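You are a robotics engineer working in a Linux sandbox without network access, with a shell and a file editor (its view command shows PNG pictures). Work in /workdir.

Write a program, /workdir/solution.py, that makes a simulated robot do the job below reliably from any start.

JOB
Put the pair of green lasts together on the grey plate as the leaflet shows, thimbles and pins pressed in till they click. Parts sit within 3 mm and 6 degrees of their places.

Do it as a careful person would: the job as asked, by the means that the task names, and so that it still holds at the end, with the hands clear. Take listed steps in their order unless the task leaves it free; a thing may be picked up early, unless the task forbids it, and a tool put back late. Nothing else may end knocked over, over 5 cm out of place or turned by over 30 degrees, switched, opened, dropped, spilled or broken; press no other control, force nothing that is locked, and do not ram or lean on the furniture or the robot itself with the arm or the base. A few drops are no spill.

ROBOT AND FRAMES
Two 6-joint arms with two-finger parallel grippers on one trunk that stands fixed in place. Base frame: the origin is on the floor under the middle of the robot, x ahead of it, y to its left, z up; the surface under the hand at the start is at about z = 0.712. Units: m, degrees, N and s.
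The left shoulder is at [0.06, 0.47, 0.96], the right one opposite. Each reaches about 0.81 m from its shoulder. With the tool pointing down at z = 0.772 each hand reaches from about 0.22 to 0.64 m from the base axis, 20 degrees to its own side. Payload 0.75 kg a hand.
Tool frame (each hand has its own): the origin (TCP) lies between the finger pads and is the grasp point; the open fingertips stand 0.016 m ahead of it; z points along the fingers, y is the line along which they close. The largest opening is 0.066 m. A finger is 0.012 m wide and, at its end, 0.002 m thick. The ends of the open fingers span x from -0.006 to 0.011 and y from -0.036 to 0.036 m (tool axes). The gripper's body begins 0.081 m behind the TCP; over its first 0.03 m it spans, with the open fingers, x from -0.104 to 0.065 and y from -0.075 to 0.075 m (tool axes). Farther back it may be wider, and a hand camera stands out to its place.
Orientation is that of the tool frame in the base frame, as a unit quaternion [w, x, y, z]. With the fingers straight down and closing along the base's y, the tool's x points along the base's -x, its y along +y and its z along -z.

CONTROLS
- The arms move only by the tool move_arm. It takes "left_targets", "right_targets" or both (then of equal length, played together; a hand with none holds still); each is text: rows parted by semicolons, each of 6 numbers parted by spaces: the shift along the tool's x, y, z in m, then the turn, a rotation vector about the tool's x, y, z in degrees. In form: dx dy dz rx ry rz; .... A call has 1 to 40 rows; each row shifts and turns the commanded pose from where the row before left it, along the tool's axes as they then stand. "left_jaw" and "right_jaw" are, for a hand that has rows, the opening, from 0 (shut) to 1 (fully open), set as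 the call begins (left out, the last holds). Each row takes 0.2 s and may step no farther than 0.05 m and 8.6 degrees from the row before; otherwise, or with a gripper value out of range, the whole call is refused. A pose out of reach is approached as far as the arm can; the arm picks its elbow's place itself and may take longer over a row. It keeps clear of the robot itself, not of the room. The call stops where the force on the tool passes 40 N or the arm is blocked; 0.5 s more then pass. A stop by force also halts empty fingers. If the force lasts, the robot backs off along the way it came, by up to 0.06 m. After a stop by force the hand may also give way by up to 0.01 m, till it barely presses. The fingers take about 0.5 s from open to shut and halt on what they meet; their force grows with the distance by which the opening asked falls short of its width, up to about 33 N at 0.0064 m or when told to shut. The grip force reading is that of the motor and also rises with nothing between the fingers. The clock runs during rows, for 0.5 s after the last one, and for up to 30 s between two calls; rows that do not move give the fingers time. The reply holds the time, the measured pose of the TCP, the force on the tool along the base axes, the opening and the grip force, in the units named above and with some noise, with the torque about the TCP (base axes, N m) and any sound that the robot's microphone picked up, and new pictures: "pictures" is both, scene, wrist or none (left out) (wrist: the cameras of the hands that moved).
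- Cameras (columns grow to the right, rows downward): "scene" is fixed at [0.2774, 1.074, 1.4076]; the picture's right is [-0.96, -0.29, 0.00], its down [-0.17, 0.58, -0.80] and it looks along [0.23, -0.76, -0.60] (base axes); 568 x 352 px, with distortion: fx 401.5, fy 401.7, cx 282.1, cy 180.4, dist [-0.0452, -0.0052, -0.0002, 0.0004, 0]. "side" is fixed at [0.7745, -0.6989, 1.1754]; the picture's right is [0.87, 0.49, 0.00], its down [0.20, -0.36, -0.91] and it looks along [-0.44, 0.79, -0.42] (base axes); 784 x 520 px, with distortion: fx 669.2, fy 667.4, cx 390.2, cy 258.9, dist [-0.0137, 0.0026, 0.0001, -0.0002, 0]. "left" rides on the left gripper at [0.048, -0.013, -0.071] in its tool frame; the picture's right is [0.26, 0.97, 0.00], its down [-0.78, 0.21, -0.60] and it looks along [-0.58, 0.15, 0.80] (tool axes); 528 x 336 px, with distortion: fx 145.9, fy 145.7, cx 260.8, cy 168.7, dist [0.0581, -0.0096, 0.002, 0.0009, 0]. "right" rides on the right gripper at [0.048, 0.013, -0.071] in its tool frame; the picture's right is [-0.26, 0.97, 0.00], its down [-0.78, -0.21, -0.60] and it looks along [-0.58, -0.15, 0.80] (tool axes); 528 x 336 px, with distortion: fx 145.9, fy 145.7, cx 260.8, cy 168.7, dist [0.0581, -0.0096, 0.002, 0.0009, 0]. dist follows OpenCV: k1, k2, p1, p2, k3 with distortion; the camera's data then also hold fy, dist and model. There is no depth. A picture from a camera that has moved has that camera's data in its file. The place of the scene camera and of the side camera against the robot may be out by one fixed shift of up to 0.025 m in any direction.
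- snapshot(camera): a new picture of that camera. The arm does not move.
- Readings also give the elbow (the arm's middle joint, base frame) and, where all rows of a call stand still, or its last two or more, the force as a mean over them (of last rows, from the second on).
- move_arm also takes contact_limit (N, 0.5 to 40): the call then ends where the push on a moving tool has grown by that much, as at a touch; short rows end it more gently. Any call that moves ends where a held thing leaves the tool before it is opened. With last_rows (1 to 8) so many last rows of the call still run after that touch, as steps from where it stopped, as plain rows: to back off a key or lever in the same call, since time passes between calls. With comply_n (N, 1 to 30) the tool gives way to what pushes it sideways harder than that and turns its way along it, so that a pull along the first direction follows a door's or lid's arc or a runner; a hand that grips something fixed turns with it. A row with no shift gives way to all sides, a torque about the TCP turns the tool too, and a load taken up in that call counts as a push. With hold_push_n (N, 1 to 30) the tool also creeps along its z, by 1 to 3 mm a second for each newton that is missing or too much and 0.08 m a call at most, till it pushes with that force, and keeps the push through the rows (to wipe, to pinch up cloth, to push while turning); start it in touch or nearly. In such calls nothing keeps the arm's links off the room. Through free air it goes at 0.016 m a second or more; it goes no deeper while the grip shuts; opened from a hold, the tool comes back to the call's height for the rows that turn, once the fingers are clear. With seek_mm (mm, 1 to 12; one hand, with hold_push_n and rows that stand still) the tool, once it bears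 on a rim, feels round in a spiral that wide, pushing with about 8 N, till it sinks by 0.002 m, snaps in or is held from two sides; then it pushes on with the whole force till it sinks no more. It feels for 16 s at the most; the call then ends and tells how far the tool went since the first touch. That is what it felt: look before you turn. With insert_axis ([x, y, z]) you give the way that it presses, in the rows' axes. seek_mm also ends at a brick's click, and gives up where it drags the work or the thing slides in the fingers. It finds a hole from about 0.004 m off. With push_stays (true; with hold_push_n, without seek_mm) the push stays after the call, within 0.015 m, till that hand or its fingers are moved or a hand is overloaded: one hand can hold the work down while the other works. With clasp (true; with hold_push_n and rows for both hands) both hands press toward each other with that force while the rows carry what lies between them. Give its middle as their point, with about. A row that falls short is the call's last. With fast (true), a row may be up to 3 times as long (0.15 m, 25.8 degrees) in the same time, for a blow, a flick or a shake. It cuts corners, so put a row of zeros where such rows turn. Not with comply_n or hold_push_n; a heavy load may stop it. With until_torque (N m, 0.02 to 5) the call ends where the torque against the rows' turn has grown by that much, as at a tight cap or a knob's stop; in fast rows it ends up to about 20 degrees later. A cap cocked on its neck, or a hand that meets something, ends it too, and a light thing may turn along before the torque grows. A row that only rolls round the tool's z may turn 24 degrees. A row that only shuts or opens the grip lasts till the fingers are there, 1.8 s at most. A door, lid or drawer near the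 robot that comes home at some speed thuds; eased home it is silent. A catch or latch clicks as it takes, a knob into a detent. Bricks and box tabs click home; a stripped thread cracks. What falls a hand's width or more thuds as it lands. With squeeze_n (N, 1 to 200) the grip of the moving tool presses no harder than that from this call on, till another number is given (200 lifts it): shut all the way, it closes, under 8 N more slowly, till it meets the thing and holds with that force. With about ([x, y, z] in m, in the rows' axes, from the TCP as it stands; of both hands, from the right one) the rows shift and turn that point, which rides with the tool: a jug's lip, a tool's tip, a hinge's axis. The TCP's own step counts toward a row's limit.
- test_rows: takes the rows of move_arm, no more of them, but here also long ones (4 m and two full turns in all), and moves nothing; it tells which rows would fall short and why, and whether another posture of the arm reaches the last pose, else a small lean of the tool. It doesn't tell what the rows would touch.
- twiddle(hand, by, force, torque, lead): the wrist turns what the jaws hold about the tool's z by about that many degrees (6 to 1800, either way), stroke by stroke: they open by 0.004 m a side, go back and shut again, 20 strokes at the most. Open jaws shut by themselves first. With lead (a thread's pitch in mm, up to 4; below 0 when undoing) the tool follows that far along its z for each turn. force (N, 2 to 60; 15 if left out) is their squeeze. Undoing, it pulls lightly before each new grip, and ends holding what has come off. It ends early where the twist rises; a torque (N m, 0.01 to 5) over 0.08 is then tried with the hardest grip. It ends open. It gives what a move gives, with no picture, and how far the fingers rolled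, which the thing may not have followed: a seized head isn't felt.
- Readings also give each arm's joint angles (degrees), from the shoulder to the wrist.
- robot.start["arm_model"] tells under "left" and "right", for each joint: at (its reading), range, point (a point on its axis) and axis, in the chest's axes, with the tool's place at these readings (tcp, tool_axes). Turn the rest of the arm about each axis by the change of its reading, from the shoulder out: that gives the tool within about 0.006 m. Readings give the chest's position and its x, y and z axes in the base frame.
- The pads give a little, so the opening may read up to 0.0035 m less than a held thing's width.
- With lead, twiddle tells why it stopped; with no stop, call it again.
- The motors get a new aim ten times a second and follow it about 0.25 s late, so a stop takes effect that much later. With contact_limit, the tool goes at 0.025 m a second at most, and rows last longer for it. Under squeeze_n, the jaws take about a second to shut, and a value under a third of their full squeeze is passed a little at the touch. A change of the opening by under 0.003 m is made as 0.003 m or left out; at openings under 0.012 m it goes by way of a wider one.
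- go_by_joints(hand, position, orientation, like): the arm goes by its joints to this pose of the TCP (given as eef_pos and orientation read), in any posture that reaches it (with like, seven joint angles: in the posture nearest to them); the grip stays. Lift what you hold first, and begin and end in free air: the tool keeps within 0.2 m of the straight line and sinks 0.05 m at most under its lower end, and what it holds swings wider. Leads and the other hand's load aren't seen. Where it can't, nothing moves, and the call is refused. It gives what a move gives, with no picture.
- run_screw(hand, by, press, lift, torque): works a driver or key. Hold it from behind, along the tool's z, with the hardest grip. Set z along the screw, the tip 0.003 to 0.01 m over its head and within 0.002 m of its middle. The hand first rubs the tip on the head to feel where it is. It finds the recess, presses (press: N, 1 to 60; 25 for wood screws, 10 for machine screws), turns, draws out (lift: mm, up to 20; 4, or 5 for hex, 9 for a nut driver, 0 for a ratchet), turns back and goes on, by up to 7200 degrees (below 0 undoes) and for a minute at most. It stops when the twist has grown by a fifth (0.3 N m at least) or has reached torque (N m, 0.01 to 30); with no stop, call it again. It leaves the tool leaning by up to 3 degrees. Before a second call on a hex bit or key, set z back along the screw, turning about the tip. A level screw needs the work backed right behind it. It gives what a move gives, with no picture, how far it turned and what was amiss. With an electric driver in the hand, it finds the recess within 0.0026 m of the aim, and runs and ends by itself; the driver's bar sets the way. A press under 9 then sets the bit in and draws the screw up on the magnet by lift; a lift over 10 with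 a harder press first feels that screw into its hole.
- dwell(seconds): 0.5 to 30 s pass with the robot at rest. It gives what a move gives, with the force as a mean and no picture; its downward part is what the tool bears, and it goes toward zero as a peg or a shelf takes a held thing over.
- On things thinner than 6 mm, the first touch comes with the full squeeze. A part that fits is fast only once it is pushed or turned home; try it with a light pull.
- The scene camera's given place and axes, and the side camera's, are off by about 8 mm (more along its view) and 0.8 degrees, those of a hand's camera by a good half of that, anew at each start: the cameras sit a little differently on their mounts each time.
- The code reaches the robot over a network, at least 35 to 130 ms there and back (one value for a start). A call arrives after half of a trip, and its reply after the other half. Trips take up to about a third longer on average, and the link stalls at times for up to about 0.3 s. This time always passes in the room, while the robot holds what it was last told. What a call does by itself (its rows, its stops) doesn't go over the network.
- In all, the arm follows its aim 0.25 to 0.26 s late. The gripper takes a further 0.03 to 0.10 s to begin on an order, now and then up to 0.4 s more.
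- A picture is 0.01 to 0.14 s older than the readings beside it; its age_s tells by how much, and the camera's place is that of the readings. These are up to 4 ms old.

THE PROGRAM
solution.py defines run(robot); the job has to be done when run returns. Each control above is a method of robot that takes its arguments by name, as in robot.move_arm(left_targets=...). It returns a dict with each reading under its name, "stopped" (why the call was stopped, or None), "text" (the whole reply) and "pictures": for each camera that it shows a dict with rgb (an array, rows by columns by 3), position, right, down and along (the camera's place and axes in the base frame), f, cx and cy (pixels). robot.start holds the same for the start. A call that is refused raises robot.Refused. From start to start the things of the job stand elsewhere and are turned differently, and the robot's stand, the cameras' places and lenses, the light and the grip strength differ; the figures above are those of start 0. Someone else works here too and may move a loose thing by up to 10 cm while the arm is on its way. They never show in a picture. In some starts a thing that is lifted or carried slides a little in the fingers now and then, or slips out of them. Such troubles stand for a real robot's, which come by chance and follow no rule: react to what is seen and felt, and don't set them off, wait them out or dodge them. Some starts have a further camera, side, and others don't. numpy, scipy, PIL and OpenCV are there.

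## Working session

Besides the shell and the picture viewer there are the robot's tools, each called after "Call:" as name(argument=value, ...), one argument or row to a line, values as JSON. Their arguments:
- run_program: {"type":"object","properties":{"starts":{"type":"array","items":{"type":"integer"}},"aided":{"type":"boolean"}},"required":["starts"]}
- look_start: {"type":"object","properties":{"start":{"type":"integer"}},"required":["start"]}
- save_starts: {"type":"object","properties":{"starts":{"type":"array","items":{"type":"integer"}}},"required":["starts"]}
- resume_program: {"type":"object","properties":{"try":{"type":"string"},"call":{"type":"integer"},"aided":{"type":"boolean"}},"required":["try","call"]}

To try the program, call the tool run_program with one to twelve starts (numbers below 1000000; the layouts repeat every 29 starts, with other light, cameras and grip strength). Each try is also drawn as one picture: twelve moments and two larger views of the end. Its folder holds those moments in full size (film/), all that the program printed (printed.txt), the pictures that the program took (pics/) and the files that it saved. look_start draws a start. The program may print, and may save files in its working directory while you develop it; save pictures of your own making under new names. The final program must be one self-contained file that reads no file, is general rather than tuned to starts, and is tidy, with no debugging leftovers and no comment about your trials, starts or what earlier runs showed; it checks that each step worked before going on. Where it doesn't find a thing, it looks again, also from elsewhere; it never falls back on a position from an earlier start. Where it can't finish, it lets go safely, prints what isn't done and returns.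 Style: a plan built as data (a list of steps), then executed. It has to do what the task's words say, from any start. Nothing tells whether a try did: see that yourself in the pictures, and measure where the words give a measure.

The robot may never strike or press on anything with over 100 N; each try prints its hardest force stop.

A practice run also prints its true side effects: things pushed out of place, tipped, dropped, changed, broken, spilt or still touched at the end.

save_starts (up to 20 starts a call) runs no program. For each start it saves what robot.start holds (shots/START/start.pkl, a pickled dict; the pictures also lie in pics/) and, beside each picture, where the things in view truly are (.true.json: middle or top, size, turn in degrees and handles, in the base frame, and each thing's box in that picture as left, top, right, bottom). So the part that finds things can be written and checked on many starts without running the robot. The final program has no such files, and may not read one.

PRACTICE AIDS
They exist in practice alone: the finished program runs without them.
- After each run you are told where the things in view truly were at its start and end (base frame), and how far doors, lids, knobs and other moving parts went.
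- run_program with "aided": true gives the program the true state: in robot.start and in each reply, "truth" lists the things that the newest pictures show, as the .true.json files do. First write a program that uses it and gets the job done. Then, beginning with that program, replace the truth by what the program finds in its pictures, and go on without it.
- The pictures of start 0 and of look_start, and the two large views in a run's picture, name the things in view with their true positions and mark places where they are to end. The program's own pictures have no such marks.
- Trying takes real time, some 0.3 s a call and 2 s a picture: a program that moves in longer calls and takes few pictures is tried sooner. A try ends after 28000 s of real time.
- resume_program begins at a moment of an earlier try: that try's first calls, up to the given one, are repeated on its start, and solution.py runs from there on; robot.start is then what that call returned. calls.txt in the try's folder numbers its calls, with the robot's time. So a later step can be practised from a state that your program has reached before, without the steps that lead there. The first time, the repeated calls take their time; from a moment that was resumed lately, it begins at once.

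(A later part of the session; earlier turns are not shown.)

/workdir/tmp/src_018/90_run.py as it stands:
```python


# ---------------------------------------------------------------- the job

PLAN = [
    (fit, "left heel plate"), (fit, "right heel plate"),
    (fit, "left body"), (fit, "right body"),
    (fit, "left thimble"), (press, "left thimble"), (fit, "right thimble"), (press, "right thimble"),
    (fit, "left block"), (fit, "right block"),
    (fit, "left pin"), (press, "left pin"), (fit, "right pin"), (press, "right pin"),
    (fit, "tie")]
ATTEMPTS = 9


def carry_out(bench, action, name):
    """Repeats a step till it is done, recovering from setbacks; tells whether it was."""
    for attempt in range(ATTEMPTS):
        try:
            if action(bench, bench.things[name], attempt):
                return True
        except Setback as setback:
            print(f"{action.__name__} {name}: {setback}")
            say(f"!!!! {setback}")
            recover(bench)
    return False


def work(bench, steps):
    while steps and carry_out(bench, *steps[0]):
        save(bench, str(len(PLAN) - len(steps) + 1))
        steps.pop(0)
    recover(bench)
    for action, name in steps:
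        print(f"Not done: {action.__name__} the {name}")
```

```bash
cd /workdir && cat src/45_hand.py src/50_things.py
```

```text
# ---------------------------------------------------------------- the hand's shape

WIDEST = 0.066
HAND_BOXES = [((-22, 36), (-75, 75), (-110, -81)), ((-111, -60), (-22, 22), (-135, -95)),
              ((44, 66), (-25, 25), (-90, -70)), ((-50, 50), (-45, 45), (-170, -125))]
WRIST = unit(NORMAL_DRAWS[:250, :3]) * 0.06 - LINKS[5]
HAND_BODY = np.concatenate([np.stack(np.meshgrid(*[np.linspace(a, b, (b - a) // 13 + 2) for a, b in spans]), -1).reshape(-1, 3) * MM
                            for spans in HAND_BOXES] + [WRIST])


def hand_points(opening):
    """Points all over the hand, in the tool's frame."""
    rings = finger_rings(opening, [16.45, 13, 9, 4, -2, -10, -19, -29, -40, -50, -57, -68])
    finger = np.linspace(rings, np.roll(rings, 1, 1), 3, endpoint=False).reshape(-1, 3) * MM
    return np.r_[finger, finger * [1, -1, 1], HAND_BODY]


def fingers_mesh(opening):
    """Both fingers, with only those edges that are straight on the real ones."""
    finger = loft(finger_rings(opening, [-48, -12, 16.45]), "dark")
    x, _, z = finger.points[finger.edges[:, :2]].mean(1).T / MM
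    finger.edges = finger.edges[(z > -47) & ((z > -11) | (x < 0))]
    return finger + finger.mirrored()


def mask_fingers(view, tool, opening):
    rings = finger_rings(opening, np.linspace(-68, 16.45, 26)) * MM
    covered = np.zeros_like(view.free)
    for sign in (1, -1):
        pixels = view.pixels(carry(tool, rings * [1, sign, 1])).round().astype(np.int32)
        for near, far in zip(pixels, pixels[1:]):
            cv2.fillConvexPoly(covered, cv2.convexHull(np.r_[near, far]), 1)
    covered[int(0.8 * len(covered)):] = 1
    view.free[cv2.dilate(covered, np.ones((5, 5))) > 0] = 0
    view.slopes.clear()


# ---------------------------------------------------------------- moving an arm

OFFSET_DOUBT = np.diag([1.5, 1.5, 1.5, 2.0, 2.0, 2.0]) ** 2
SLACK_DOUBT = np.diag([0.1, 0.12, 0.15, 0.2, 0.2, 0.2]) ** 2
# How far a joint's aim runs ahead of the joint, going up and going down: degrees, and degrees per N m of load.
LAG = np.array([[0.14, 0.25, 0.15, 0.08, 0.17, 0.1], [-0.19, -0.65, -0.7, -0.03, -0.25, -0.17]])
LAG_PER_LOAD = np.array([[0, -0.065, 0, 0, -0.3, 0], [0, -0.245, 0, 0, -0.3, 0]])
STIFFNESS, LIGHT_TOUCH = 950.0, 3.5


class Setback(Exception):
    """Something did not go as planned."""


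def require(condition, complaint):
    if not condition:
        raise Setback(complaint)


class Arm:
    """One arm, with its calibration; all poses are those of the true tool, not of its readings."""

    def __init__(self, robot, side, belief):
        self.robot, self.side, self.held, self.grasp, self.parked = robot, side, None, None, False
        self.joints = self.aim = read_joints(robot.start, side)
        self.offsets = Estimate(belief, np.zeros(6), OFFSET_DOUBT)
        self.slack = Estimate(belief, np.zeros(6), SLACK_DOUBT)
        mount = inverse(read_tool(robot.start, side)) @ read_camera(robot.start["pictures"][side])
        self.mount = Estimate(belief, mount, spread(4, 0.4))
        self.extra_lag, self.push, self.snaps, self.tints = np.zeros((2, 6)), 0.0, 0, []
        self.home = pose((0.27, 0.36 * SIGN[side], 1.0), about("y", 180))
        self.read(robot.start)

    @property
    def angles(self):
        return self.joints + self.offsets.value + self.slack.value

    @property
    def tool(self):
        return chain(self.side, self.angles)[0]

    @property
    def camera(self):
        return self.tool @ self.mount.value

    def bulk(self, opening=None):
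        """Points of the hand and of what it holds, in the tool's frame."""
        points = hand_points(self.opening if opening is None else opening)
        return np.r_[points, carry(self.held.pose.value, self.held.kind.mesh.points)] if self.held else points

    def effects(self, point):
        """How errors in the joints move a point that rides with the tool."""
        tool, jacobian, _ = chain(self.side, self.angles)
        return [(estimate, lever(point - tool[:3, 3]) @ jacobian) for estimate in (self.offsets, self.slack)]

    def read(self, reply):
        joints = read_joints(reply, self.side)
        keep = np.exp(-np.abs(joints - self.joints).sum() / 150)
        self.slack.value = self.slack.value * keep
        self.slack.loosen(SLACK_DOUBT * (1 - keep ** 2), keep)
        self.joints, self.opening, self.reply = joints, reply[self.side + "_opening"], reply
        self.snaps += any(word in str(reply.get("heard")) for word in ("snap", "click"))

    def command(self, control, **arguments):
        try:
            self.read(getattr(self.robot, control)(**arguments))
        except self.robot.Refused as refusal:
            raise Setback(f"the {self.side} arm has refused a move: {refusal}") from None
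        if self.reply["stopped"]:
            self.aim, self.push = self.joints, 0.0
            raise Setback(f"the {self.side} arm was stopped: {self.reply['stopped']}")

    def picture(self):
        self.send([], still=1, pictures="wrist")
        picture = self.reply["pictures"][self.side]
        pixels = picture["rgb"][:120:3, ::3].reshape(-1, 3).astype(float)
        pixels = pixels[(pixels.max(1) < 250) & (np.ptp(pixels, axis=1) < 0.3 * pixels.max(1))]
        if len(pixels) > 100 and len(self.tints) < 12:
            self.tints.append(np.median(pixels[pixels.sum(1) >= np.median(pixels.sum(1))], 0))
        tint = np.mean(self.tints or [np.ones(3)], 0)
        return View(picture, self.camera, tint.mean() / tint)

    def lags(self, joints):
        return LAG + LAG_PER_LOAD * chain(self.side, joints)[2] + self.extra_lag

    def send(self, aims, opening=None, still=0, **options):
        """Commands the arm through a list of joint aims."""
        poses, last = [chain(self.side, self.aim)[0]], self.aim
        for aim in aims:
            change = step_to(poses[-1], chain(self.side, aim)[0])
            count = max(np.linalg.norm(change[:3]) / 0.035, np.linalg.norm(change[3:]) / DEG / 7, np.abs(aim - last).max() / 7)
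            poses += [chain(self.side, between)[0] for between in np.linspace(last, aim, int(count) + 2)[1:]]
            last = aim
        steps = [inverse(a) @ b for a, b in zip(poses, poses[1:])] + [np.eye(4)] * still
        rows = [" ".join(f"{v:.7f}" for v in np.r_[step[:3, 3], turn_vector(step[:3, :3]) / DEG]) for step in steps]
        if opening is not None:
            options[self.side + "_jaw"] = float(np.clip(opening / WIDEST, 0, 1))
        for first in range(0, len(rows), 40):
            self.command("move_arm", **{self.side + "_targets": "; ".join(rows[first:first + 40])}, **options)
        self.aim = last
        require("leant on" not in self.reply["text"] or not aims, f"the {self.side} arm has touched something")

    def follow(self, path, opening=None, push=0.0):
        """Moves through true joint angles, each joint's aim leading it by what its friction takes, and by a push."""
        aims, start = [], self.joints
        here, lead, way, self.push = start, self.aim - start - self.push, np.zeros(6), push
        for angles in path:
            goal = angles - self.angles + start
            way = np.where(np.abs(goal - here) > 0.05, np.sign(goal - here), 0)
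            rising, falling = self.lags(goal)
            usual = np.where(way > 0, rising, falling)
            usual = np.where((lead - usual) * way > 0, (lead + usual) / 2, usual) if len(path) == 1 else usual
            wanted = np.where(way == 0, lead, usual)
            if np.abs(wanted - lead).max() > 0.6:
                aims.append(here + wanted + push)
            aims.append(goal + wanted + push)
            here, lead = goal, wanted
        self.send(aims, opening, still=int(np.abs(here - start).max() > 3))
        return way

    def step(self, miss, point):
        """Makes a small move through free air, and learns the joints' friction from it.

        Shoulder and elbow are spared where turning them back would spoil more than it mends.
        """
        start, effect = self.joints, levers(self.side, self.angles, point)
        rising, falling = self.lags(start) - (self.aim - start - self.push)

        def harm(change):
            risk = 0.22 * np.where(change > 0, rising, falling) * (np.abs(change) > 0.05) * np.linalg.norm(effect, axis=0)
            return np.linalg.norm(np.r_[effect @ change - miss * MISS_WEIGHTS, risk])

        change = min((resolve(self.side, self.angles, miss, point, still) for still in ((), (1,), (2,), (1, 2))), key=harm)
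        way = self.follow([self.angles + change])
        surplus = self.aim - self.joints - self.lags(self.joints)
        self.extra_lag += 0.15 * np.clip(surplus, -0.6, 0.6) * [way > 0, way < 0] * (np.abs(self.joints - start) > 0.03)

    def miss(self, tool, point=np.zeros(3)):
        """The step that a point of the tool still has to make to a pose."""
        return step_to(self.tool @ pose(point), tool @ pose(point))

    def settle(self, tool, point, across, along, tries):
        for _ in range(tries):
            miss = self.miss(tool, point)
            if np.hypot(*miss[:2]) < across and abs(miss[2]) < along and np.linalg.norm(miss[3:]) < 1.5 * DEG:
                break
            self.step(miss, point)

    def glide(self, tool, point, force, guided=0.0, stride=2.4 * MM):
        """Goes up or down to a pose in short steps, and returns how far from it it was held up.

        It stops at a light touch, but over the last `guided` of the way it pushes with up to `force`. A snap ends it.
        """
        way, snaps, push, idle = np.sign(self.miss(tool, point)[2]), self.snaps, 0.0, 0.0
        for _ in range(70):
            miss = self.miss(tool, point)
            left, length = miss[2] * way, np.clip(miss[2] * way, 1.2 * MM, stride)
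            if left < 0.6 * MM or self.snaps > snaps:
                break
            upright = resolve(self.side, self.angles, np.r_[UP * way * length, 0, 0, 0], point)
            sideways = resolve(self.side, self.angles, miss * [1, 1, 0, 1, 1, 1] * (0.6 if left < guided else 1), point)
            # The shoulder must not turn back, or its friction would take up the push.
            share = 0.6 / max(-sideways[1] / upright[1], 0.6)
            lifts = chain(self.side, self.angles)[1][2]
            self.follow([self.angles + upright + share * sideways], push=way * push * lifts / (lifts @ lifts))
            lost = length - (left - self.miss(tool, point)[2] * way)
            load, felt = (push - idle + lost) * STIFFNESS, -way * self.reply[self.side + "_ft_force"][2] - 2
            if lost > 0.7 * length and max(min(load, felt), load - 7) > (force if left < guided else LIGHT_TOUCH):
                break
            push = max(push + np.clip(lost - 0.3 * length, -5 * MM, 2 * MM), 0)
            idle = push if lost < 0.5 * length and left > guided else idle
        if np.any(self.push):
            self.follow([self.angles])
        return max(self.miss(tool, point)[2] * way, 0)

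    def go_straight(self, tool):
        self.follow(line(self.side, self.angles, tool, 0.008))

    def approach(self, tool, point):
        """Lines up above a pose and goes down to it."""
        self.settle(shifted(tool, -UP * self.miss(tool, point)[2]), point, 1.5 * MM, 3 * MM, 3)
        self.go_straight(tool)

    def rise(self, height):
        self.go_straight(shifted(self.tool, UP * height))

    def grip(self, opening, squeeze=200):
        self.send([], opening, still=3, squeeze_n=squeeze)

    def go_home(self):
        """Goes to the resting pose by the joints, which also makes the aim exactly known."""
        aim = joints_for(self.side, self.home)
        like = np.insert(aim * np.where([1, 0, 0, 1, 0, 1], -SIGN[self.side], 1), 2, 0)
        self.command("go_by_joints", hand=self.side, position=self.home[:3, 3].tolist(), orientation=[0, 0, 1, 0], like=like.tolist())
        self.aim, self.parked = aim, True


# ---------------------------------------------------------------- the things of the job

DOWN = about("y", 180)


def at(x=0.0, y=0.0, z=0.0, yaw=0.0):
    """A level pose given in mm."""
    return flat(x * MM, y * MM, yaw, z * MM)


def lying(height, tilt):
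    return pose((0, 0, height * MM), about("y", tilt))


def centred(frame):
    """A pose as it stands over the bench, brought to the origin."""
    return shifted(frame, -np.r_[frame[:2, 3], TABLE])


class Kind:
    """A shape, with the pose in which it lies on the bench, or `stands` in its rack.

    It looks the same in so many `turns` about its z, and nearly so in so many `flips` about the vertical.
    """

    def __init__(self, mesh, lies=at(), stands=None, turns=1, flips=2, grey=False):
        self.mesh, self.lies, self.stands, self.flips, self.grey = mesh, lies, stands, flips, grey
        self.middle = (mesh.points.min(0) + mesh.points.max(0)) / 2
        self.radius = np.linalg.norm(mesh.points - self.middle, axis=1).max()
        self.spins = [at(yaw=360 * k / turns) for k in range(turns)]

    def aligned(self, frame, like):
        """A pose turned about its z toward another, as far as that makes no difference."""
        yaw, pitch = heading((inverse(frame) @ like)[:3, 0]), 360 / len(self.spins)
        return frame @ at(yaw=yaw if len(self.spins) > 2 else round(yaw / pitch) * pitch)

    def lookalikes(self, frame):
        """The poses of a resting thing that are easily taken for the given one."""
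        middle = pose(carry(frame, self.middle))
        return [middle @ at(yaw=360 * k / self.flips) @ inverse(middle) @ frame for k in range(self.flips)]


PLATE = Kind(plate_mesh(border=False))
HEEL = Kind(heel_mesh(), flips=4, grey=True)
BODY = {"left": Kind(body_mesh()), "right": Kind(body_mesh().mirrored())}
BLOCK = {"left": Kind(block_mesh()), "right": Kind(block_mesh().mirrored())}
GREEN = (*BODY.values(), *BLOCK.values())
THIMBLE = Kind(thimble_mesh(), lying(6.7, 85.3), turns=36, grey=True)
PIN = Kind(pin_mesh(), lying(6.1, 85), at(z=47.5), turns=24, flips=1)
TIE = Kind(tie_mesh(), None, at(z=26), turns=2, flips=1)
RACK = Kind(rack_mesh(), turns=2, flips=1)
REST = Kind(box(55, 13, 22, "brass").plain(), turns=2, flips=1)


class Thing:
    """A thing on the bench or in a hand; while held, its pose counts in the tool's frame."""

    def __init__(self, belief, name, kind):
        self.name, self.kind = name, kind
        self.pose = Estimate(belief, np.eye(4), spread(1, 1))
        self.known = self.checked = self.measured = self.seated = self.fallen = False
        self.holder = self.origin = None

    @property
    def frame(self):
        return self.holder.tool @ self.pose.value if self.holder else self.pose.value

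    @property
    def middle(self):
        return carry(self.frame, self.kind.middle)

    @property
    def points(self):
        return carry(self.frame, self.kind.mesh.points)

    @property
    def stands(self):
        """Whether it is upright with its pegs in holes."""
        return self.kind.stands is not None and self.frame[2, 2] > 0.9

    def put(self, frame, doubt):
        self.pose.reset(frame, doubt)
        self.known, self.holder = True, None

    def attach(self, arm):
        back = np.kron(np.eye(2), arm.tool[:3, :3].T)
        terms = [(self.pose, back)] + [(estimate, -back @ effect) for estimate, effect in arm.effects(self.frame[:3, 3])]
        self.pose.recast(inverse(arm.tool) @ self.frame, terms)
        self.holder, arm.held, self.seated, self.fallen = arm, self, False, False

    def detach(self):
        arm = self.holder
        self.pose.recast(self.frame, [(self.pose, np.kron(np.eye(2), arm.tool[:3, :3]))] + arm.effects(self.frame[:3, 3]))
        self.holder = arm.held = None


def loose_doubt(mm, degrees):
    """The doubt of a thing that may have slid and turned on what it stands on."""
    return spread([mm, mm, 0.1], [0.1, 0.1, degrees])


# ---------------------------------------------------------------- free space

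STAND_FRONT, STAND_TOP = 0.18, 0.836
CLUTTER_HEIGHT = 0.07


class Terrain:
    """The heights of everything on the bench, widened by various margins.

    Beyond the things that were seen, clutter is feared; it counts in the two widest maps only.
    """

    LOW, CELL, SHAPE = np.array([0.0, -0.9]), 2 * MM, (450, 900)

    def __init__(self, things, cleared):
        heights = np.full(self.SHAPE, TABLE, np.float32)
        heights[:int(STAND_FRONT / self.CELL) + 1] = STAND_TOP
        for thing in things:
            faces = thing.points[thing.kind.mesh.faces[thing.kind.mesh.solid]]
            tops, layer = faces[..., 2].max(1), np.zeros_like(heights)
            for k in np.argsort(tops):
                cv2.fillConvexPoly(layer, self.cells(faces[k])[:, ::-1].copy(), float(tops[k]))
            heights = np.maximum(heights, layer)
        clutter = TABLE + np.clip(1.5 * (self.outside(np.r_[cleared, cleared * [0, 1, 1]]) - 0.025), 0, CLUTTER_HEIGHT)
        feared = np.maximum(heights, clutter)
        self.near, self.close, self.wide, self.far = (cv2.dilate(layer, cv2.getStructuringElement(cv2.MORPH_ELLIPSE, (n, n)))
                                                      for layer, n in ((heights, 3), (heights, 5), (feared, 11), (feared, 25)))

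    def outside(self, points):
        """How far each cell lies outside the hull of some points."""
        cells = np.ones(self.SHAPE, np.uint8)
        if len(points):
            cv2.fillConvexPoly(cells, cv2.convexHull(self.cells(points)[:, ::-1].copy()), 0)
        return np.minimum(cv2.distanceTransform(cells, cv2.DIST_L2, 3), 500) * self.CELL

    def cells(self, points):
        return np.clip(((points[..., :2] - self.LOW) / self.CELL).round(), 0, np.array(self.SHAPE) - 1).astype(np.int32)

    def height(self, points):
        return self.near[tuple(self.cells(points).T)]

    def gaps(self, points, heights):
        """How far each point is above one of the height maps."""
        return points[:, 2] - heights[tuple(self.cells(points).T)]

    def climb(self, points):
        """How far a set of points has to rise to travel safely."""
        return max(0.022 - self.gaps(points, self.far).min(), TABLE + CLUTTER_HEIGHT + 0.015 - points[:, 2].min(), 0)
```

```bash
cd /workdir && cat src/60_bench.py src/65_survey.py
```

```text
# ---------------------------------------------------------------- travelling and looking

def attitude(toward, lean, yaw):
    """A tool that points down, turned by `yaw`, with its fingers tipped by `lean` toward a heading."""
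    return about("z", toward) @ about("y", -lean) @ about("z", yaw - toward) @ DOWN


def route(arm, tool, bulk, terrain):
    """Joint angles straight up, across above everything, and straight down to a pose."""
    end = joints_for(arm.side, tool, 0)
    require(end is not None, f"the {arm.side} arm cannot reach a pose")

    def column(angles):
        foot = chain(arm.side, angles)[0]
        rise = terrain.climb(carry(foot, bulk))
        return [angles] + (line(arm.side, angles, shifted(foot, UP * rise), 0.02) if rise else [])

    up, down = column(arm.angles), column(end)[::-1]
    span = np.abs(down[0] - up[-1])
    across = np.linspace(up[-1], down[0], int(span[:3].max() / 3 + span.max() / 12) + 3)
    lifts = np.zeros(len(across))
    for k, angles in enumerate(across[1:-1], 1):
        while lifts[k] < 25 and terrain.climb(carry(chain(arm.side, angles - [0, lifts[k], 0, 0, 0, 0])[0], bulk)) > 2 * MM:
            lifts[k] += 0.5
    across[1:-1, 1] -= np.maximum.reduce([lifts[:-2], lifts[1:-1], lifts[2:]])
    return up[1:], list(across[1:]), down[1:]


def vantage(arm, target, distance, rotation, terrain):
    """The pose in which a hand's camera sees a point beside the fingers, or None if the arm cannot take it."""
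    eye = target - distance * rotation @ about("y", -4)[:, 2]
    tool = pose(eye - rotation @ arm.mount.value[:3, 3], rotation)
    if joints_for(arm.side, tool, 6) is not None and terrain.gaps(carry(tool, arm.bulk()), terrain.wide).min() > 0.015:
        return tool
    return None


class Bench:
    """Both arms and all the things."""

    def __init__(self, robot):
        self.belief = Belief()
        self.arms = {side: Arm(robot, side, self.belief) for side in SIGN}
        kinds = {"plate": PLATE, "rack": RACK, "tie": TIE, "rest": REST}
        for side in SIGN:
            kinds.update({f"{side} body": BODY[side], f"{side} block": BLOCK[side], f"{side} heel plate": HEEL,
                          f"{side} thimble": THIMBLE, f"{side} pin": PIN})
        self.things = {name: Thing(self.belief, name, kind) for name, kind in kinds.items()}
        self.plate, self.cleared, self.duds = self.things["plate"], np.zeros((0, 3)), []
        self.worker = self.arms["left"]

    def standing(self):
        return [thing for thing in self.things.values() if thing.known and not thing.holder]

    def nearest(self, point):
        return self.arms["left" if point[1] > 0 else "right"]

    def other(self, arm):
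        return self.arms["right" if arm.side == "left" else "left"]

    def clear(self, thing):
        """Notes that the bench is free of clutter as far as a thing that was surely seen."""
        self.cleared, thing.checked = np.r_[self.cleared, thing.points[::5]], True

    def terrain(self, without=None):
        return Terrain([thing for thing in self.standing() if thing is not without], self.cleared)

    def drive(self, arm, tool, opening=None, descend=True):
        up, across, down = route(arm, tool, np.r_[arm.bulk(), arm.bulk(opening)], self.terrain())
        arm.parked = False
        if opening is not None and len(up) > 1:
            arm.follow(up)
            up = []
        arm.follow(up + across + down * descend, opening)

    def park(self, arm):
        if not arm.parked:
            self.drive(arm, arm.home)
            arm.go_home()

    def travel(self, arm, tool, opening=None, descend=True):
        """Takes one arm to a pose, or to the travelling height above it, with the other arm out of its way."""
        self.park(self.other(arm))
        self.worker = arm
        self.drive(arm, tool, opening, descend)

    def assist(self, arm, target):
        """Brings the other hand's camera, if it can come, to see a point under this hand from the side."""
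        helper, terrain, options = self.other(arm), self.terrain(), []
        if not helper.parked:
            return
        hand = KDTree(np.concatenate([carry(arm.tool, hand_points(arm.opening)) + UP * h for h in (-0.025, 0, 0.025)]))
        for distance, lean, aside, yaw in itertools.product((0.14, 0.17, 0.2, 0.23), (35, 45, 55, 65), range(-75, 76, 15),
                                                            (0, 60, -60, 120, -120, 180)):
            toward = heading(target - shoulder(helper.side)) + aside
            rotation = attitude(toward, lean, toward + yaw)
            merit = (0.6 + abs(rotation[:, 2] @ arm.tool[:3, 1])) * np.sin(lean * DEG) / (distance + 0.05) - abs(yaw) / 600
            options.append((merit, distance, rotation))
        for _, distance, rotation in sorted(options, key=lambda option: -option[0]):
            tool = vantage(helper, target, distance, rotation, terrain)
            if tool is None:
                continue
            ray = np.linspace(target, carry(tool, helper.mount.value[:3, 3]), 16)[4:]
            if hand.query(ray)[0].min() < 0.015 or terrain.gaps(ray, terrain.near).min() < 5 * MM:
                continue
            path = sum(route(helper, tool, helper.bulk(WIDEST), terrain), [])[::-1]
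            if all(hand.query(carry(chain(helper.side, angles)[0], helper.bulk(WIDEST)))[0].min() > 0.035 for angles in path):
                return self.drive(helper, tool, WIDEST)

    def viewpoint(self, arm, target, distance, yaw=None, lean=0, aside=0):
        """A pose, as near as can be to the one asked, from which a hand's camera sees a point."""
        toward, terrain = heading(target - shoulder(arm.side)), self.terrain()
        yaw = toward if yaw is None else yaw
        for further, more, spin in itertools.product((0, 0.025, 0.05, 0.08), (0, 8, 16, 24, 32, 40, 50, -10, -20),
                                                     (0, 30, -30, 60, -60, 180)):
            tool = vantage(arm, target, distance + further, attitude(toward + aside * (more < 20), lean + more, yaw + spin), terrain)
            if tool is not None:
                return tool
        return None

    def aim_at(self, arm, target, distance, yaw=0, lean=0, aside=0):
        """Turns a camera on a point, and tells whether it could; the turn of the tool counts from the arm's direction."""
        tool = self.viewpoint(arm, target, distance, heading(target - shoulder(arm.side)) + yaw, lean, aside)
        if tool is not None:
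            self.travel(arm, tool, WIDEST)
        return tool is not None

    def photograph(self, arm):
        view, other = arm.picture(), self.other(arm)
        if arm.opening > 0.06 and np.trace(arm.mount.doubt[:3, :3]) > (0.4 * MM) ** 2:
            self.sight_fingers(view, arm)
        mask_fingers(view, arm.tool, arm.opening)
        if not other.parked:
            fingers = fingers_mesh(other.opening)
            view.screens = [carry(other.tool, fingers.points)[fingers.triangles]]
        return view

    def look(self, arm, target=None, leeway=None):
        """Takes a picture and learns from every known thing in it; returns the view and the fit of the target."""
        view = self.photograph(arm)
        things = [thing for thing in self.things.values() if thing.known and thing.checked and thing.kind is not REST]
        for thing in things:
            if thing is not self.plate and not thing.holder:
                thing.pose.loosen(loose_doubt(0.25, 0.25 * MM / thing.kind.radius / DEG))
        order = sorted(things, key=lambda thing: (thing.holder not in (None, arm), thing is not target, -thing.kind.radius))
        fits = {thing: self.sight(view, arm, thing, leeway=leeway if thing is target else None) for thing in order}
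        return view, fits.get(target)

    def sight_fingers(self, view, arm):
        """Learns where the camera sits on the hand from where it sees the fingers."""
        tool = arm.tool
        rates = self.belief.rates([(arm.mount, -lever(tool[:3, 3] - view.camera[:3, 3]) @ np.kron(np.eye(2), tool[:3, :3]))])
        doubt = rates @ self.belief.doubt @ rates.T + spread(0.3, 0.3)
        fit = Fit(view, fingers_mesh(arm.opening), tool, doubt, blurs=(14, 12, 10, 8, 6, 5, 4, 3, 2, 1.4, 1, 0.7))
        if fit.quality > 0.6:
            self.belief.learn(rates, doubt, step_to(tool, fit.frame), fit.doubt)
            view.camera = arm.camera

    def around(self, view, thing):
        """A copy of a view that knows which other things may be seen before or behind a thing."""
        view = copy.copy(view)
        for other in self.things.values():
            if other.known and other is not thing:
                rays = np.array([thing.middle, other.middle]) - view.camera[:3, 3]
                reach = np.arcsin(np.minimum([thing.kind.radius, other.kind.radius] / np.linalg.norm(rays, axis=1), 1))
                if angle(*rays) < reach.sum() / DEG:
                    triangles = [other.points[other.kind.mesh.triangles]]
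                    view.screens, view.greenery = view.screens + triangles, view.greenery + triangles * (other.kind in GREEN)
        return view

    def sight(self, view, arm, thing, hints=(), leeway=None):
        """Fits one thing to a fresh view, and learns from it if the fit is sound.

        The further doubt `leeway` is granted only if the thing then fits clearly better. Otherwise a thing
        in the camera's own hand looks as it did before, and teaches nothing.
        """
        frame, ray = thing.frame, thing.middle - view.camera[:3, 3]
        place, distance = frame[:3, 3], np.linalg.norm(ray)
        if distance > 0.26 + thing.kind.radius * 1.5 or not view.shows(thing.points[::3]).any():
            return None
        terms = [(arm.mount, -lever(place - view.camera[:3, 3]) @ np.kron(np.eye(2), arm.tool[:3, :3]))]
        terms += [(estimate, -effect) for estimate, effect in arm.effects(place)]
        if thing.holder:
            terms += [(thing.pose, np.kron(np.eye(2), thing.holder.tool[:3, :3]))] + thing.holder.effects(place)
        else:
            terms += [(thing.pose, np.eye(6))]
        rates = self.belief.rates(terms)
        blur = 0.002 * distance / thing.kind.radius
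        doubt = rates @ self.belief.doubt @ rates.T + spread(1.2 * distance, blur / DEG)
        doubt[:3, :3] += np.outer(ray, ray) * blur ** 2
        fit = best_fit(self.around(view, thing), thing.kind.mesh, frame, doubt, hints)
        if leeway is not None:
            axes = rates[:, thing.pose.slot]
            moved = best_fit(self.around(view, thing), thing.kind.mesh, frame, doubt + axes @ leeway @ axes.T)
            if moved.sound and min(moved.worth - fit.worth, moved.quality - fit.quality) > 0.07:
                thing.pose.loosen(leeway)
                return self.sight(view, arm, thing, [moved.frame])
        if fit.sound and (leeway is None or thing.holder is not arm):
            self.belief.learn(rates, doubt, step_to(frame, fit.frame), fit.doubt)
            view.camera = arm.camera
        return fit


# ---------------------------------------------------------------- surveying the bench

OVERVIEWS = [(0.40, 0.02), (0.33, 0.05), (0.48, 0.05), (0.40, 0.2), (0.36, -0.12)]
# Views of the plate for calibration: distance, turn of the tool, lean, and the lean's direction.
CALIBRATION_VIEWS = [(0.24, 70, 15, 0), (0.2, 0, 32, 50), (0.2, -80, 32, -50), (0.18, -150, 15, 0), (0.17, 150, 35, 0)]
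CLOSE_VIEWS, FURTHER_VIEWS = [(50, 25, 50), (-20, 5, 0)], [(-70, 35, -60), (140, 20, 0)]
SURE = 0.66
SWEEPS = {"left": (0.04, 0.115, 0.19, 0.265, 0.33), "right": (0.04, 0.115, 0.19, 0.265, 0.34, 0.41, 0.47)}


def find_plate(bench, arm):
    """Looks for the plate from high up, from one place after another."""
    plate, bordered = bench.plate, plate_mesh(border=True)
    for x, y in [plate.frame[:2, 3]] * plate.known + [(x, y * SIGN[arm.side]) for x, y in OVERVIEWS]:
        tool = bench.viewpoint(arm, np.array([x, y, TABLE]), 0.33, yaw=0)
        if tool is None:
            continue
        bench.travel(arm, tool, WIDEST)
        view = bench.photograph(arm)
        guesses = Chart([view], (0.2, -0.35), (0.7, 0.35), 4 * MM).candidates(bordered, PLATE.lies, 3)
        fit = max((best_fit(view, bordered, guess @ at(yaw=yaw), spread([5, 5, 10], 3))
                   for _, guess in guesses for yaw in (0, 90, 180, 270)), key=lambda fit: fit.worth)
        if fit.weakest > 0.5 and fit.worth > 0.6:
            if not plate.known:
                plate.put(flat(*fit.frame[:2, 3], heading(fit.frame[:, 0])), loose_doubt(30, 8))
            fit = bench.sight(view, arm, plate, [fit.frame])
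            if fit and fit.sound:
                plate.checked = True
                return
    raise Setback("the plate is not in sight")


def views_of(bench, arm, target, ways):
    """Pictures of a point, each taken at a distance, a turn of the tool, a lean, and a direction of that lean."""
    return [bench.look(arm)[0] for way in ways if bench.aim_at(arm, target, *way)]


def sweep(bench, arm):
    """Overlapping pictures of the bench, from the plate outward on the arm's own side."""
    views, sign = [], SIGN[arm.side]
    for offset in SWEEPS[arm.side]:
        tool = bench.viewpoint(arm, bench.plate.frame[:3, 3] + [0, sign * offset, 0], 0.22, -90 * sign)
        if tool is not None:
            bench.travel(arm, tool, WIDEST)
            views.append(bench.look(arm)[0])
    return views


def colourfulness(view, kind, frame):
    """How far from grey the picture is where a thing would be."""
    points = carry(frame, kind.middle + 0.6 * (kind.mesh.points - kind.middle))
    colours = view.sample(view.rgb, view.pixels(points)[None])[0]
    return np.median(np.ptp(colours, axis=1) / (colours.max(1) + 25))


def appraise(views, kind, guess, doubt=loose_doubt(3, 10)):
    """How well a thing at about a guessed pose fits the nearest views, and its better pose."""
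    middle, marks, jitter, later = carry(guess, kind.middle), [], spread(0.8, 0.3), doubt / 5
    views = [view for view in views if view.shows(carry(guess, kind.mesh.points)).mean() > 0.7]
    for view in sorted(views, key=lambda view: np.linalg.norm(view.camera[:3, 3] - middle))[:5 if kind.grey else 3]:
        fit = best_fit(view, kind.mesh, guess, doubt + jitter)
        if fit.count:
            tinge = kind.grey * max(colourfulness(view, kind, fit.frame) - 0.13, 0)
            marks.append(fit.quality - 0.003 * fit.surprise - tinge)
        if fit.sound:
            guess = nudged(guess, doubt @ np.linalg.solve(doubt + jitter, step_to(guess, fit.frame)))
            doubt = later
    return (sum(marks) + 0.12) / (len(marks) + 0.3), guess


def likeliest(views, kind, guesses, doubt=loose_doubt(3, 10)):
    """The best mark and pose of a thing near any of some scored guesses, whichever way round."""
    found = [(mark + 0.7 * score, frame) for score, guess in guesses
             for mark, frame in (appraise(views, kind, lookalike, doubt) for lookalike in kind.lookalikes(guess))]
    return max(found + [(0, None)], key=lambda pair: pair[0])


def scan(bench, views, thing, rest, low, high, apart=22 * MM):
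    """Scored guesses at where a thing rests within a stretch of the bench, and the views without its neighbours."""
    kind, small = thing.kind, thing.kind.radius < 0.035
    foot, terrain = TABLE + carry(rest, kind.mesh.points)[:, 2].min(), bench.terrain(without=thing)
    neighbours = [other.points for other in bench.standing() if other is not thing and other.points[:, 2].min() > foot - 8 * MM]
    views = [view.without(neighbours) for view in views]
    guesses = [(score, guess) for score, guess in Chart(views, low, high, 1.5 * MM if small else 3 * MM).candidates(kind.mesh, rest, 30, apart)
               if abs(terrain.height(carry(guess, kind.middle)) - foot) < 5 * MM]
    return views, guesses[:14 if small else 3]


def identify(bench, views, thing, rests, low, high):
    """Puts a thing where it most likely rests within a stretch of the bench, or leaves it unknown."""
    thing.known, thing.checked, found = False, False, []
    for rest in rests:
        masked, guesses = scan(bench, views, thing, rest, low, high)
        fresh = [pair for pair in guesses if all(np.linalg.norm(pair[1][:3, 3] - dud) > 0.015 for dud in bench.duds)]
        found.append(likeliest(masked, thing.kind, fresh))
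    mark, frame = max(found, key=lambda pair: pair[0])
    if mark > 0.55:
        thing.put(frame, loose_doubt(2, 4))


def find_pin(bench, views, pin):
    """Puts a pin in whichever hole of the rack shows one that is not spoken for."""
    rack, pin.known = bench.things["rack"], False
    holes = [rack.frame @ at(x) @ PIN.stands for x in RACK_HOLES] * rack.known
    others = [thing.frame[:3, 3] for thing in bench.standing() if thing.kind is PIN]
    found = [appraise(views, PIN, hole) for hole in holes if all(np.linalg.norm(hole[:3, 3] - o) > 0.015 for o in others)]
    mark, frame = max(found + [(0.5, None)], key=lambda pair: pair[0])
    if frame is not None:
        pin.put(frame, spread([1.5, 1.5, 0.3], 1.5))


def seek(bench, views, thing, low, high):
    """Searches a stretch of the bench for a thing, and for what it stands on. What has fallen may lie on the plate."""
    if thing.kind is PIN:
        find_pin(bench, views, thing)
        if thing.known or not thing.fallen:
            return
    if thing.kind is TIE:
        bench.things["rest"].known = False
        identify(bench, views, thing, [TIE.stands], low, high)
        if thing.known:
            bench.things["rest"].put(thing.frame @ inverse(TIE.stands), loose_doubt(1, 1))
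    else:
        identify(bench, views, thing, [thing.kind.lies] + [at(z=PLATE_TOP) @ thing.kind.lies] * thing.fallen, low, high)


def stretch(bench, side=None):
    """The corners of the part of the bench where the parts lie, or of one side of it."""
    x, y = bench.plate.frame[:2, 3]
    return (x - 0.17, y - 0.53 * (side != "left")), (x + 0.17, y + 0.39 * (side != "right"))


def survey(bench, plate, attempt):
    """Calibrates both arms on the plate and finds all parts."""
    views = []
    for arm in bench.arms.values():
        arm.go_home()
    for arm in bench.arms.values():
        find_plate(bench, arm)
        views_of(bench, arm, plate.middle, CALIBRATION_VIEWS)
        views += sweep(bench, arm)
    plate.pose.observe(plate.frame, spread(0.02, 0.01))
    bench.clear(plate)
    for thing in sorted(bench.things.values(), key=lambda thing: (thing.kind.grey, -thing.kind.radius)):
        if thing.kind not in (PLATE, REST):
            seek(bench, views, thing, *stretch(bench, thing.name.split()[0] if thing.kind in GREEN else None))
            if thing.known and not thing.kind.grey:
                bench.clear(thing)
    for kind in (HEEL, THIMBLE, PIN):
        left, right = (thing for thing in bench.things.values() if thing.kind is kind)
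        if left.known and right.known and left.middle[1] < right.middle[1]:
            left.pose, right.pose = right.pose, left.pose
            left.checked, right.checked = right.checked, left.checked
    return True


def inspect(bench, thing):
    """Looks at a resting thing closely from two sides, or four if in doubt, and tells whether it is there."""
    kind, middle, thing.checked, views = thing.kind, thing.middle, False, []
    doubt = loose_doubt(3, 10) + spread([5, 5, 2.5], [5, 5, 5]) * thing.fallen
    for ways in (CLOSE_VIEWS, FURTHER_VIEWS):
        views += views_of(bench, bench.nearest(middle), middle, [(0.11 + kind.radius, *way) for way in ways])
        screened, guesses = [bench.around(view, thing) for view in views], [thing.frame]
        mark, frame = likeliest(screened, kind, [(0, thing.frame)], doubt)
        if mark < SURE:
            rest, reach = centred(thing.frame), 0.03 + kind.radius
            guesses += [guess for _, guess in scan(bench, views, thing, rest, middle[:2] - reach, middle[:2] + reach, 7 * MM)[1][:6]]
            mark, frame = likeliest(screened, kind, [(0, guess) for guess in guesses], doubt)
        say(f"     inspect {thing.name} mark {mark:.2f} at {np.round(frame[:3, 3] / MM) if mark else ''}")
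        if not 0.48 < mark < SURE:
            break
    thing.known = mark > 0.55 + 0.08 * thing.fallen
    if thing.known:
        thing.put(frame, loose_doubt(2, 3) + spread([0, 0, 1], [2, 2, 0]) * thing.fallen)
        bench.clear(thing)
    return thing.known


def locate(bench, thing):
    """Makes sure where a loose thing is; if it is not where it was, searches around there and then everywhere."""
    was = thing.middle if thing.known else None
    if thing.known and inspect(bench, thing):
        return
    bench.duds = []
    for nearby in (True, False)[was is None:]:
        if nearby:
            arm, spot = bench.nearest(was), np.r_[was[:2], TABLE]
            views = sum((views_of(bench, arm, spot + [0, dy, 0], [(0.2, 90 * np.sign(dy))]) for dy in (-0.07, 0, 0.07)), [])
            corners = was[:2] - 0.14, was[:2] + 0.14
        else:
            views, corners = sum((sweep(bench, arm) for arm in bench.arms.values()), []), stretch(bench)
        if thing.kind is PIN:
            seek(bench, views, bench.things["rack"], *corners)
        for _ in range(2 if nearby else 5):
            seek(bench, views, thing, *corners)
            if not thing.known:
                break
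            bench.duds.append(thing.frame[:3, 3])
            if inspect(bench, thing):
                return
    raise Setback(f"the {thing.name} is not in sight")
```

```bash
cd /workdir && cat src/70_plan.py; cat src/90_run.py
```

```text
# ---------------------------------------------------------------- seats and grasps

class Seat:
    """Where a part belongs, and how it goes in; all heights count from its final place, in mm.

    It first meets its seat with the point `tip` at the height `entry`, is pushed in with up to `force`, and is
    let go at the height `release`. Till it is near its entry it keeps `aside` of its place. It counts as fitted
    within `limits` at its point `datum`: sideways and upward in mm, tilted and turned in degrees.
    """

    def __init__(self, bases, local, limits=None, tip=(0, 0, 0), entry=0.0, release=0.0, force=5.0, aside=(0, 0, 0), datum=(0, 0, 0)):
        self.bases, self.local, self.limits, self.force = bases, local, limits, force
        self.entry, self.release = entry * MM, release * MM
        self.tip, self.aside, self.datum = np.array([tip, aside, datum]) * MM

    def frame(self, bench):
        frames = [bench.things[name].frame for name in self.bases] or [np.eye(4)]
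        if len(frames) == 2:
            left, right = (frame[:3, 3] for frame in frames)
            frames = [pose((left + right) / 2, about("z", heading(left - right)))]
        return frames[0] @ self.local

    def error(self, bench, thing, point=np.zeros(3)):
        """The step from a point of a thing to the nearest of the poses in which it sits."""
        return step_to(thing.frame @ pose(point), thing.kind.aligned(self.frame(bench), thing.frame) @ pose(point))


SEATS = {"tie": Seat(["left thimble", "right thimble"], at(z=16), (3, 3, 3, 5), (0, 0, -22), entry=22, force=10)}
for hand, sense in SIGN.items():
    SEATS.update({
        f"{hand} heel plate": Seat(["plate"], at(-50.4, 43.3 * sense, POCKET_FLOOR), (4, 4, 12, 10), entry=2.7),
        f"{hand} body": Seat(["plate"], at(0, 42 * sense, PLATE_TOP), (2.6, 2.5, 2.4, 4), (-25, 0, 0), entry=11, force=10),
        f"{hand} thimble": Seat([f"{hand} body"], at(BORE[0], BORE[1] * sense, CROWN - 13), (3.5, 27, 12, 180), (0, 0, -16),
                                entry=29, release=20.5),
        f"{hand} block": Seat([f"{hand} body"], at(0.2, 0, STEP), (2.4, 2.5, 8, 7), (DOWEL[0], DOWEL[1] * sense, 0),
                              entry=8.5, force=6, aside=(4, 0, 0), datum=(PIN_HOLE[0], PIN_HOLE[1] * sense, CROWN - STEP)),
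        f"{hand} pin": Seat([f"{hand} block"], at(PIN_HOLE[0], PIN_HOLE[1] * sense, CROWN - STEP), (3.5, 38, 12, 180), (0, 0, -44),
                            entry=44, release=27, force=4.5)})
FLUSH = (2.2, 0.45, 3.6, 4.5)


class Grasp:
    """A way to hold a part: where the fingertips are on it, how wide it is there, and how the tool stands, in mm and degrees.

    With a positive pitch the camera rises. The part may turn by `play` out of the plane of the jaws.
    For a `low` grasp the fingertips go down till they touch what the part stands on.
    """

    def __init__(self, point, width, yaw, pitch, roll=0, cost=0.0, play=0.7, depth=0.0, spare=14, low=False):
        rotation = about("z", yaw) @ DOWN @ about("y", pitch) @ about("x", roll)
        self.pad = FINGERTIP - UP * depth * MM
        self.tool = pose(np.array(point) * MM - rotation @ self.pad, rotation)
        self.width, self.cost, self.play, self.low = width * MM, cost, play, low
        self.opening = min(self.width + spare * MM, WIDEST)
        self.hand = hand_points(self.opening)


def grasps(point, width, pitches, rolls=(0,), yaws=(0, 180), **more):
    """Grasps from both ends at all the leans given, the upright ones preferred."""
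    return [Grasp(point, width, yaw, pitch, roll, abs(pitch) / 25 + abs(roll) / 6, **more)
            for yaw in yaws for pitch in pitches for roll in rolls]


def slanting_grasps(point, width):
    """Grasps of a lying round part; the cheap ones still serve when it stands."""
    costs = {55: 0, 62: 0.4, 47: 0.4, 70: 1.2, -55: 1.5, -65: 2} | dict.fromkeys((80, 90, 105, 120, 135, -80, -100, -120), 3)
    return [Grasp(point, width, 0, pitch, cost=cost + (depth < 2) * 1.5, depth=depth, spare=11)
            for depth in (2.2, 0.8) for pitch, cost in costs.items()]


def block_grasps(x, y):
    """A block is slippery and narrows upward, so the lower corners of the fingertips take it at its very foot."""
    for yaw, pitch, roll in itertools.product((0, 180), range(-40, 41, 5), (0, 3, -3)):
        edge = (about("z", yaw) @ DOWN @ about("y", pitch))[:, 0]
        corner = -4.85 * np.sign(edge[2]) * edge * [min(abs(pitch) / 25, 1), 0, 1]
        yield Grasp(np.r_[x, y, 0.8 + abs(roll) / 2] - corner, 45, yaw, pitch, roll, abs(pitch) / 20 + abs(roll) / 2,
                    play=4, spare=12, low=True)


LEANS = (0, 10, -10, 20, -20, 30, -30)
GRASPS = {
    HEEL: grasps((-0.15, 0, 5.2), 25.1, LEANS, play=4)
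    + [Grasp((-0.15, y, 5.2 + abs(pitch) / 25), 4.6, yaw, pitch, cost=0.8 + abs(pitch) / 25, play=8)
       for y in (-10.2, 10.2) for yaw in range(0, 360, 45) for pitch in (0, 15, -15, 30, -30, -42)],
    THIMBLE: slanting_grasps((0, 0, 0), 11.3)
    + [Grasp((0, 0, 0), 32, 0, 0, roll, cost=2, play=4, depth=2.5, spare=12) for roll in (94.7, -94.7, 85.3, -85.3)],
    PIN: [Grasp((0, 0, 7), 12.3, 0, pitch, cost=abs(pitch + 20) / 25 + (pitch > 0) - 2, depth=3.5)
          for pitch in (0, -10, -20, -30, -40, -48, -55, 20, 35, 50)] + slanting_grasps((0, 0, 6), 12.3),
    TIE: grasps((0, 0, 7), 15.5, LEANS + (40, -40), (0, 6, -6), depth=3.5)}
# Grasps that would not bear a part, but serve to draw it out of a tight place.
DRAGS = {}
for hand, sense in SIGN.items():
    GRASPS[BODY[hand]] = grasps((-10, 1.5 * sense, 15), 52, LEANS, (0, 6, -6, 12, -12), play=3, depth=2)
    DRAGS[BODY[hand]] = grasps((-48, 3 * sense, 15), 39, LEANS + (40, -40), (0, 10, -10, 20, -20), play=3, depth=2)
    GRASPS[BLOCK[hand]] = list(block_grasps(-16, 1.2 * sense))
    DRAGS[BLOCK[hand]] = (list(block_grasps(-4, 1.5 * sense)) + list(block_grasps(6, 1.5 * sense))
                          + grasps((-7, 1.5 * sense, 23), 31.5, LEANS + (40, -40), (0, 10, -10), (90, 270), play=4))
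PRESSES = {kind: [Grasp((0, 0, top), 0, 0, pitch, cost=abs(pitch) / 10, spare=opening) for pitch in LEANS]
           for kind, top, opening in ((THIMBLE, 16, 7), (PIN, 15, 0))}
TUCKS = [grasps((0, 0, PLATE_TOP - POCKET_FLOOR + 0.5), 25, LEANS, yaws=(90, 270), spare=19),
         grasps((9.5, 0, PLATE_TOP - POCKET_FLOOR + 0.5), 33, LEANS, spare=19)]


def strain(side, tool, hand, terrain, rise):
    """How awkward a pose is for an arm; endless if it is out of reach or the hand would touch something."""
    joints = joints_for(side, tool, 4)
    if joints is None or joints_for(side, shifted(tool, UP * rise), 0) is None:
        return np.inf
    points, tips = carry(tool, hand), hand[:, 2] > -0.005
    if terrain.gaps(points[tips], terrain.near).min() < 0.5 * MM or terrain.gaps(points[~tips], terrain.close).min() < 1.5 * MM:
        return np.inf
    crowding = np.interp(terrain.gaps(points[~tips], terrain.wide).min(), [-0.04, -0.005, 0.012], [5, 1.5, 0])
    limits = np.array([(50 - joints[2]) / 12, (34 - joints[4]) / 12, (abs(joints[5]) - 150) / 20])
    return crowding + np.maximum(limits, 0).sum() + abs(joints[5]) / 600 + abs(joints[2] - 90) / 120


def stance(side, kind, frame, held, hand, terrain, rise=0.05):
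    """The least strain in holding a thing at a pose, and the tool's pose that gives it."""
    tools = [frame @ spin @ held for spin in kind.spins]
    return min(((strain(side, tool, hand, terrain, rise), tool) for tool in tools), key=lambda pair: pair[0])


def ways(kind, frame, terrain, choices, rise=0.05):
    """The strain of each choice of arm and grasp that can hold a thing at a pose."""
    strains = {(side, grasp): stance(side, kind, frame, grasp.tool, grasp.hand, terrain, rise)[0] for side, grasp in choices}
    return {choice: value for choice, value in strains.items() if value < np.inf}


def cheapest(starts, ends):
    both = [(starts[choice] + ends[choice] + choice[1].cost, choice) for choice in starts if choice in ends]
    return min(both, key=lambda pair: pair[0], default=(np.inf, None))


def free_spots(bench, kind, terrain):
    """Poses at which a thing can be set down on the bench between the other things."""
    outside = terrain.outside(bench.cleared)
    (x0, y0), (x1, y1) = stretch(bench)
    for x, y, yaw in itertools.product(np.arange(x0, x1, 0.025), np.arange(y0, y1, 0.025), range(0, 360, 30)):
        frame = flat(x, y, yaw) @ kind.lies
        cells = tuple(terrain.cells(carry(frame, kind.mesh.points[::2])).T)
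        if outside[cells].max() == 0 and terrain.wide[cells].max() < TABLE + MM:
            yield frame


def slides(thing, terrain):
    """Poses to which a thing can be drawn straight over the bench."""
    middle = pose(thing.middle)
    for length, toward, yaw in itertools.product((0.035, 0.06, 0.085), range(0, 360, 30), (0, 25, -25)):
        path = [middle @ pose(about("z", toward)[:, 0] * length * share) @ at(yaw=yaw * share) @ inverse(middle) @ thing.frame
                for share in np.linspace(0, 1, 6)]
        clashes = [(terrain.gaps(carry(frame, thing.kind.mesh.points), terrain.close) < -3 * MM).sum() for frame in path]
        if max(clashes) == clashes[0] and clashes[-1] == 0:
            yield path[-1]


def choose(bench, thing, seat):
    """The arm, grasp and seat for a thing's next move: its own seat, or a spot on the way where it can be taken anew."""
    kind, terrain, goal = thing.kind, bench.terrain(without=thing), seat.frame(bench)
    choices, spots = list(itertools.product(SIGN, GRASPS[kind])), []
    starts = ways(kind, thing.frame, terrain, choices)
    ends = ways(kind, shifted(goal, UP * seat.release), terrain, choices, seat.entry - seat.release + 0.02)
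    cost, choice = cheapest(starts, ends)
    if not starts:
        starts, spots = ways(kind, thing.frame, terrain, itertools.product(SIGN, DRAGS.get(kind, []))), slides(thing, terrain)
        ends = {choice: ends.get(choice, 4) for choice in choices}
    elif cost > 4 and kind.lies is not None:
        halfway = (thing.frame[:2, 3] + 2 * goal[:2, 3]) / 3 - [0.05, 0]
        spots = sorted(free_spots(bench, kind, terrain), key=lambda spot: np.linalg.norm(spot[:2, 3] - halfway))
    for count, spot in enumerate(spots):
        there, first = cheapest(starts, ways(kind, spot, terrain, starts))
        onward = cheapest(ways(kind, spot, terrain, ends), ends)[0] if first else np.inf
        if 2 + there / 2 + onward < cost:
            cost, choice, seat = 2 + there / 2 + onward, first, Seat([], spot)
        if cost < 3.5 + count / 60:
            break
    require(choice, f"there is no way to move the {thing.name}")
    thing.cost = cost
    return bench.arms[choice[0]], choice[1], seat


def choose_touch(bench, thing, frame, touches):
    """The arm, the way and the tool's pose for touching a thing at a pose."""
    terrain = bench.terrain(without=thing)
    strains = ways(thing.kind, frame, terrain, itertools.product(SIGN, touches), 0.04)
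    require(strains, f"no hand can get at the {thing.name}")
    side, touch = min(strains, key=lambda choice: strains[choice] + 2 * choice[1].cost)
    return bench.arms[side], touch, stance(side, thing.kind, frame, touch.tool, touch.hand, terrain, 0.04)[1]


# ---------------------------------------------------------------- the job

PLAN = [
    (survey, "plate"),
    (fit, "left heel plate"), (tuck, "left heel plate"), (fit, "right heel plate"), (tuck, "right heel plate"),
    (fit, "left body"), (fit, "right body"),
    (fit, "left thimble"), (press, "left thimble"), (fit, "right thimble"), (press, "right thimble"),
    (fit, "left block"), (fit, "right block"),
    (fit, "left pin"), (press, "left pin"), (fit, "right pin"), (press, "right pin"),
    (fit, "tie")]
ATTEMPTS = 9


def carry_out(bench, action, name):
    """Repeats a step till it is done, recovering from setbacks; tells whether it was."""
    for attempt in range(ATTEMPTS):
        try:
            if action(bench, bench.things[name], attempt):
                return True
        except Setback as setback:
            print(f"To {action.__name__} the {name}: {setback}")
            say(f"!!!! {setback}")
            recover(bench)
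    return False


def work(bench, steps):
    while steps and carry_out(bench, *steps[0]):
        save(bench, str(PLAN.index(steps[0]) + 1))
        steps.pop(0)
    recover(bench)
    for action, name in steps:
        print(f"Not done: {action.__name__} the {name}")
```

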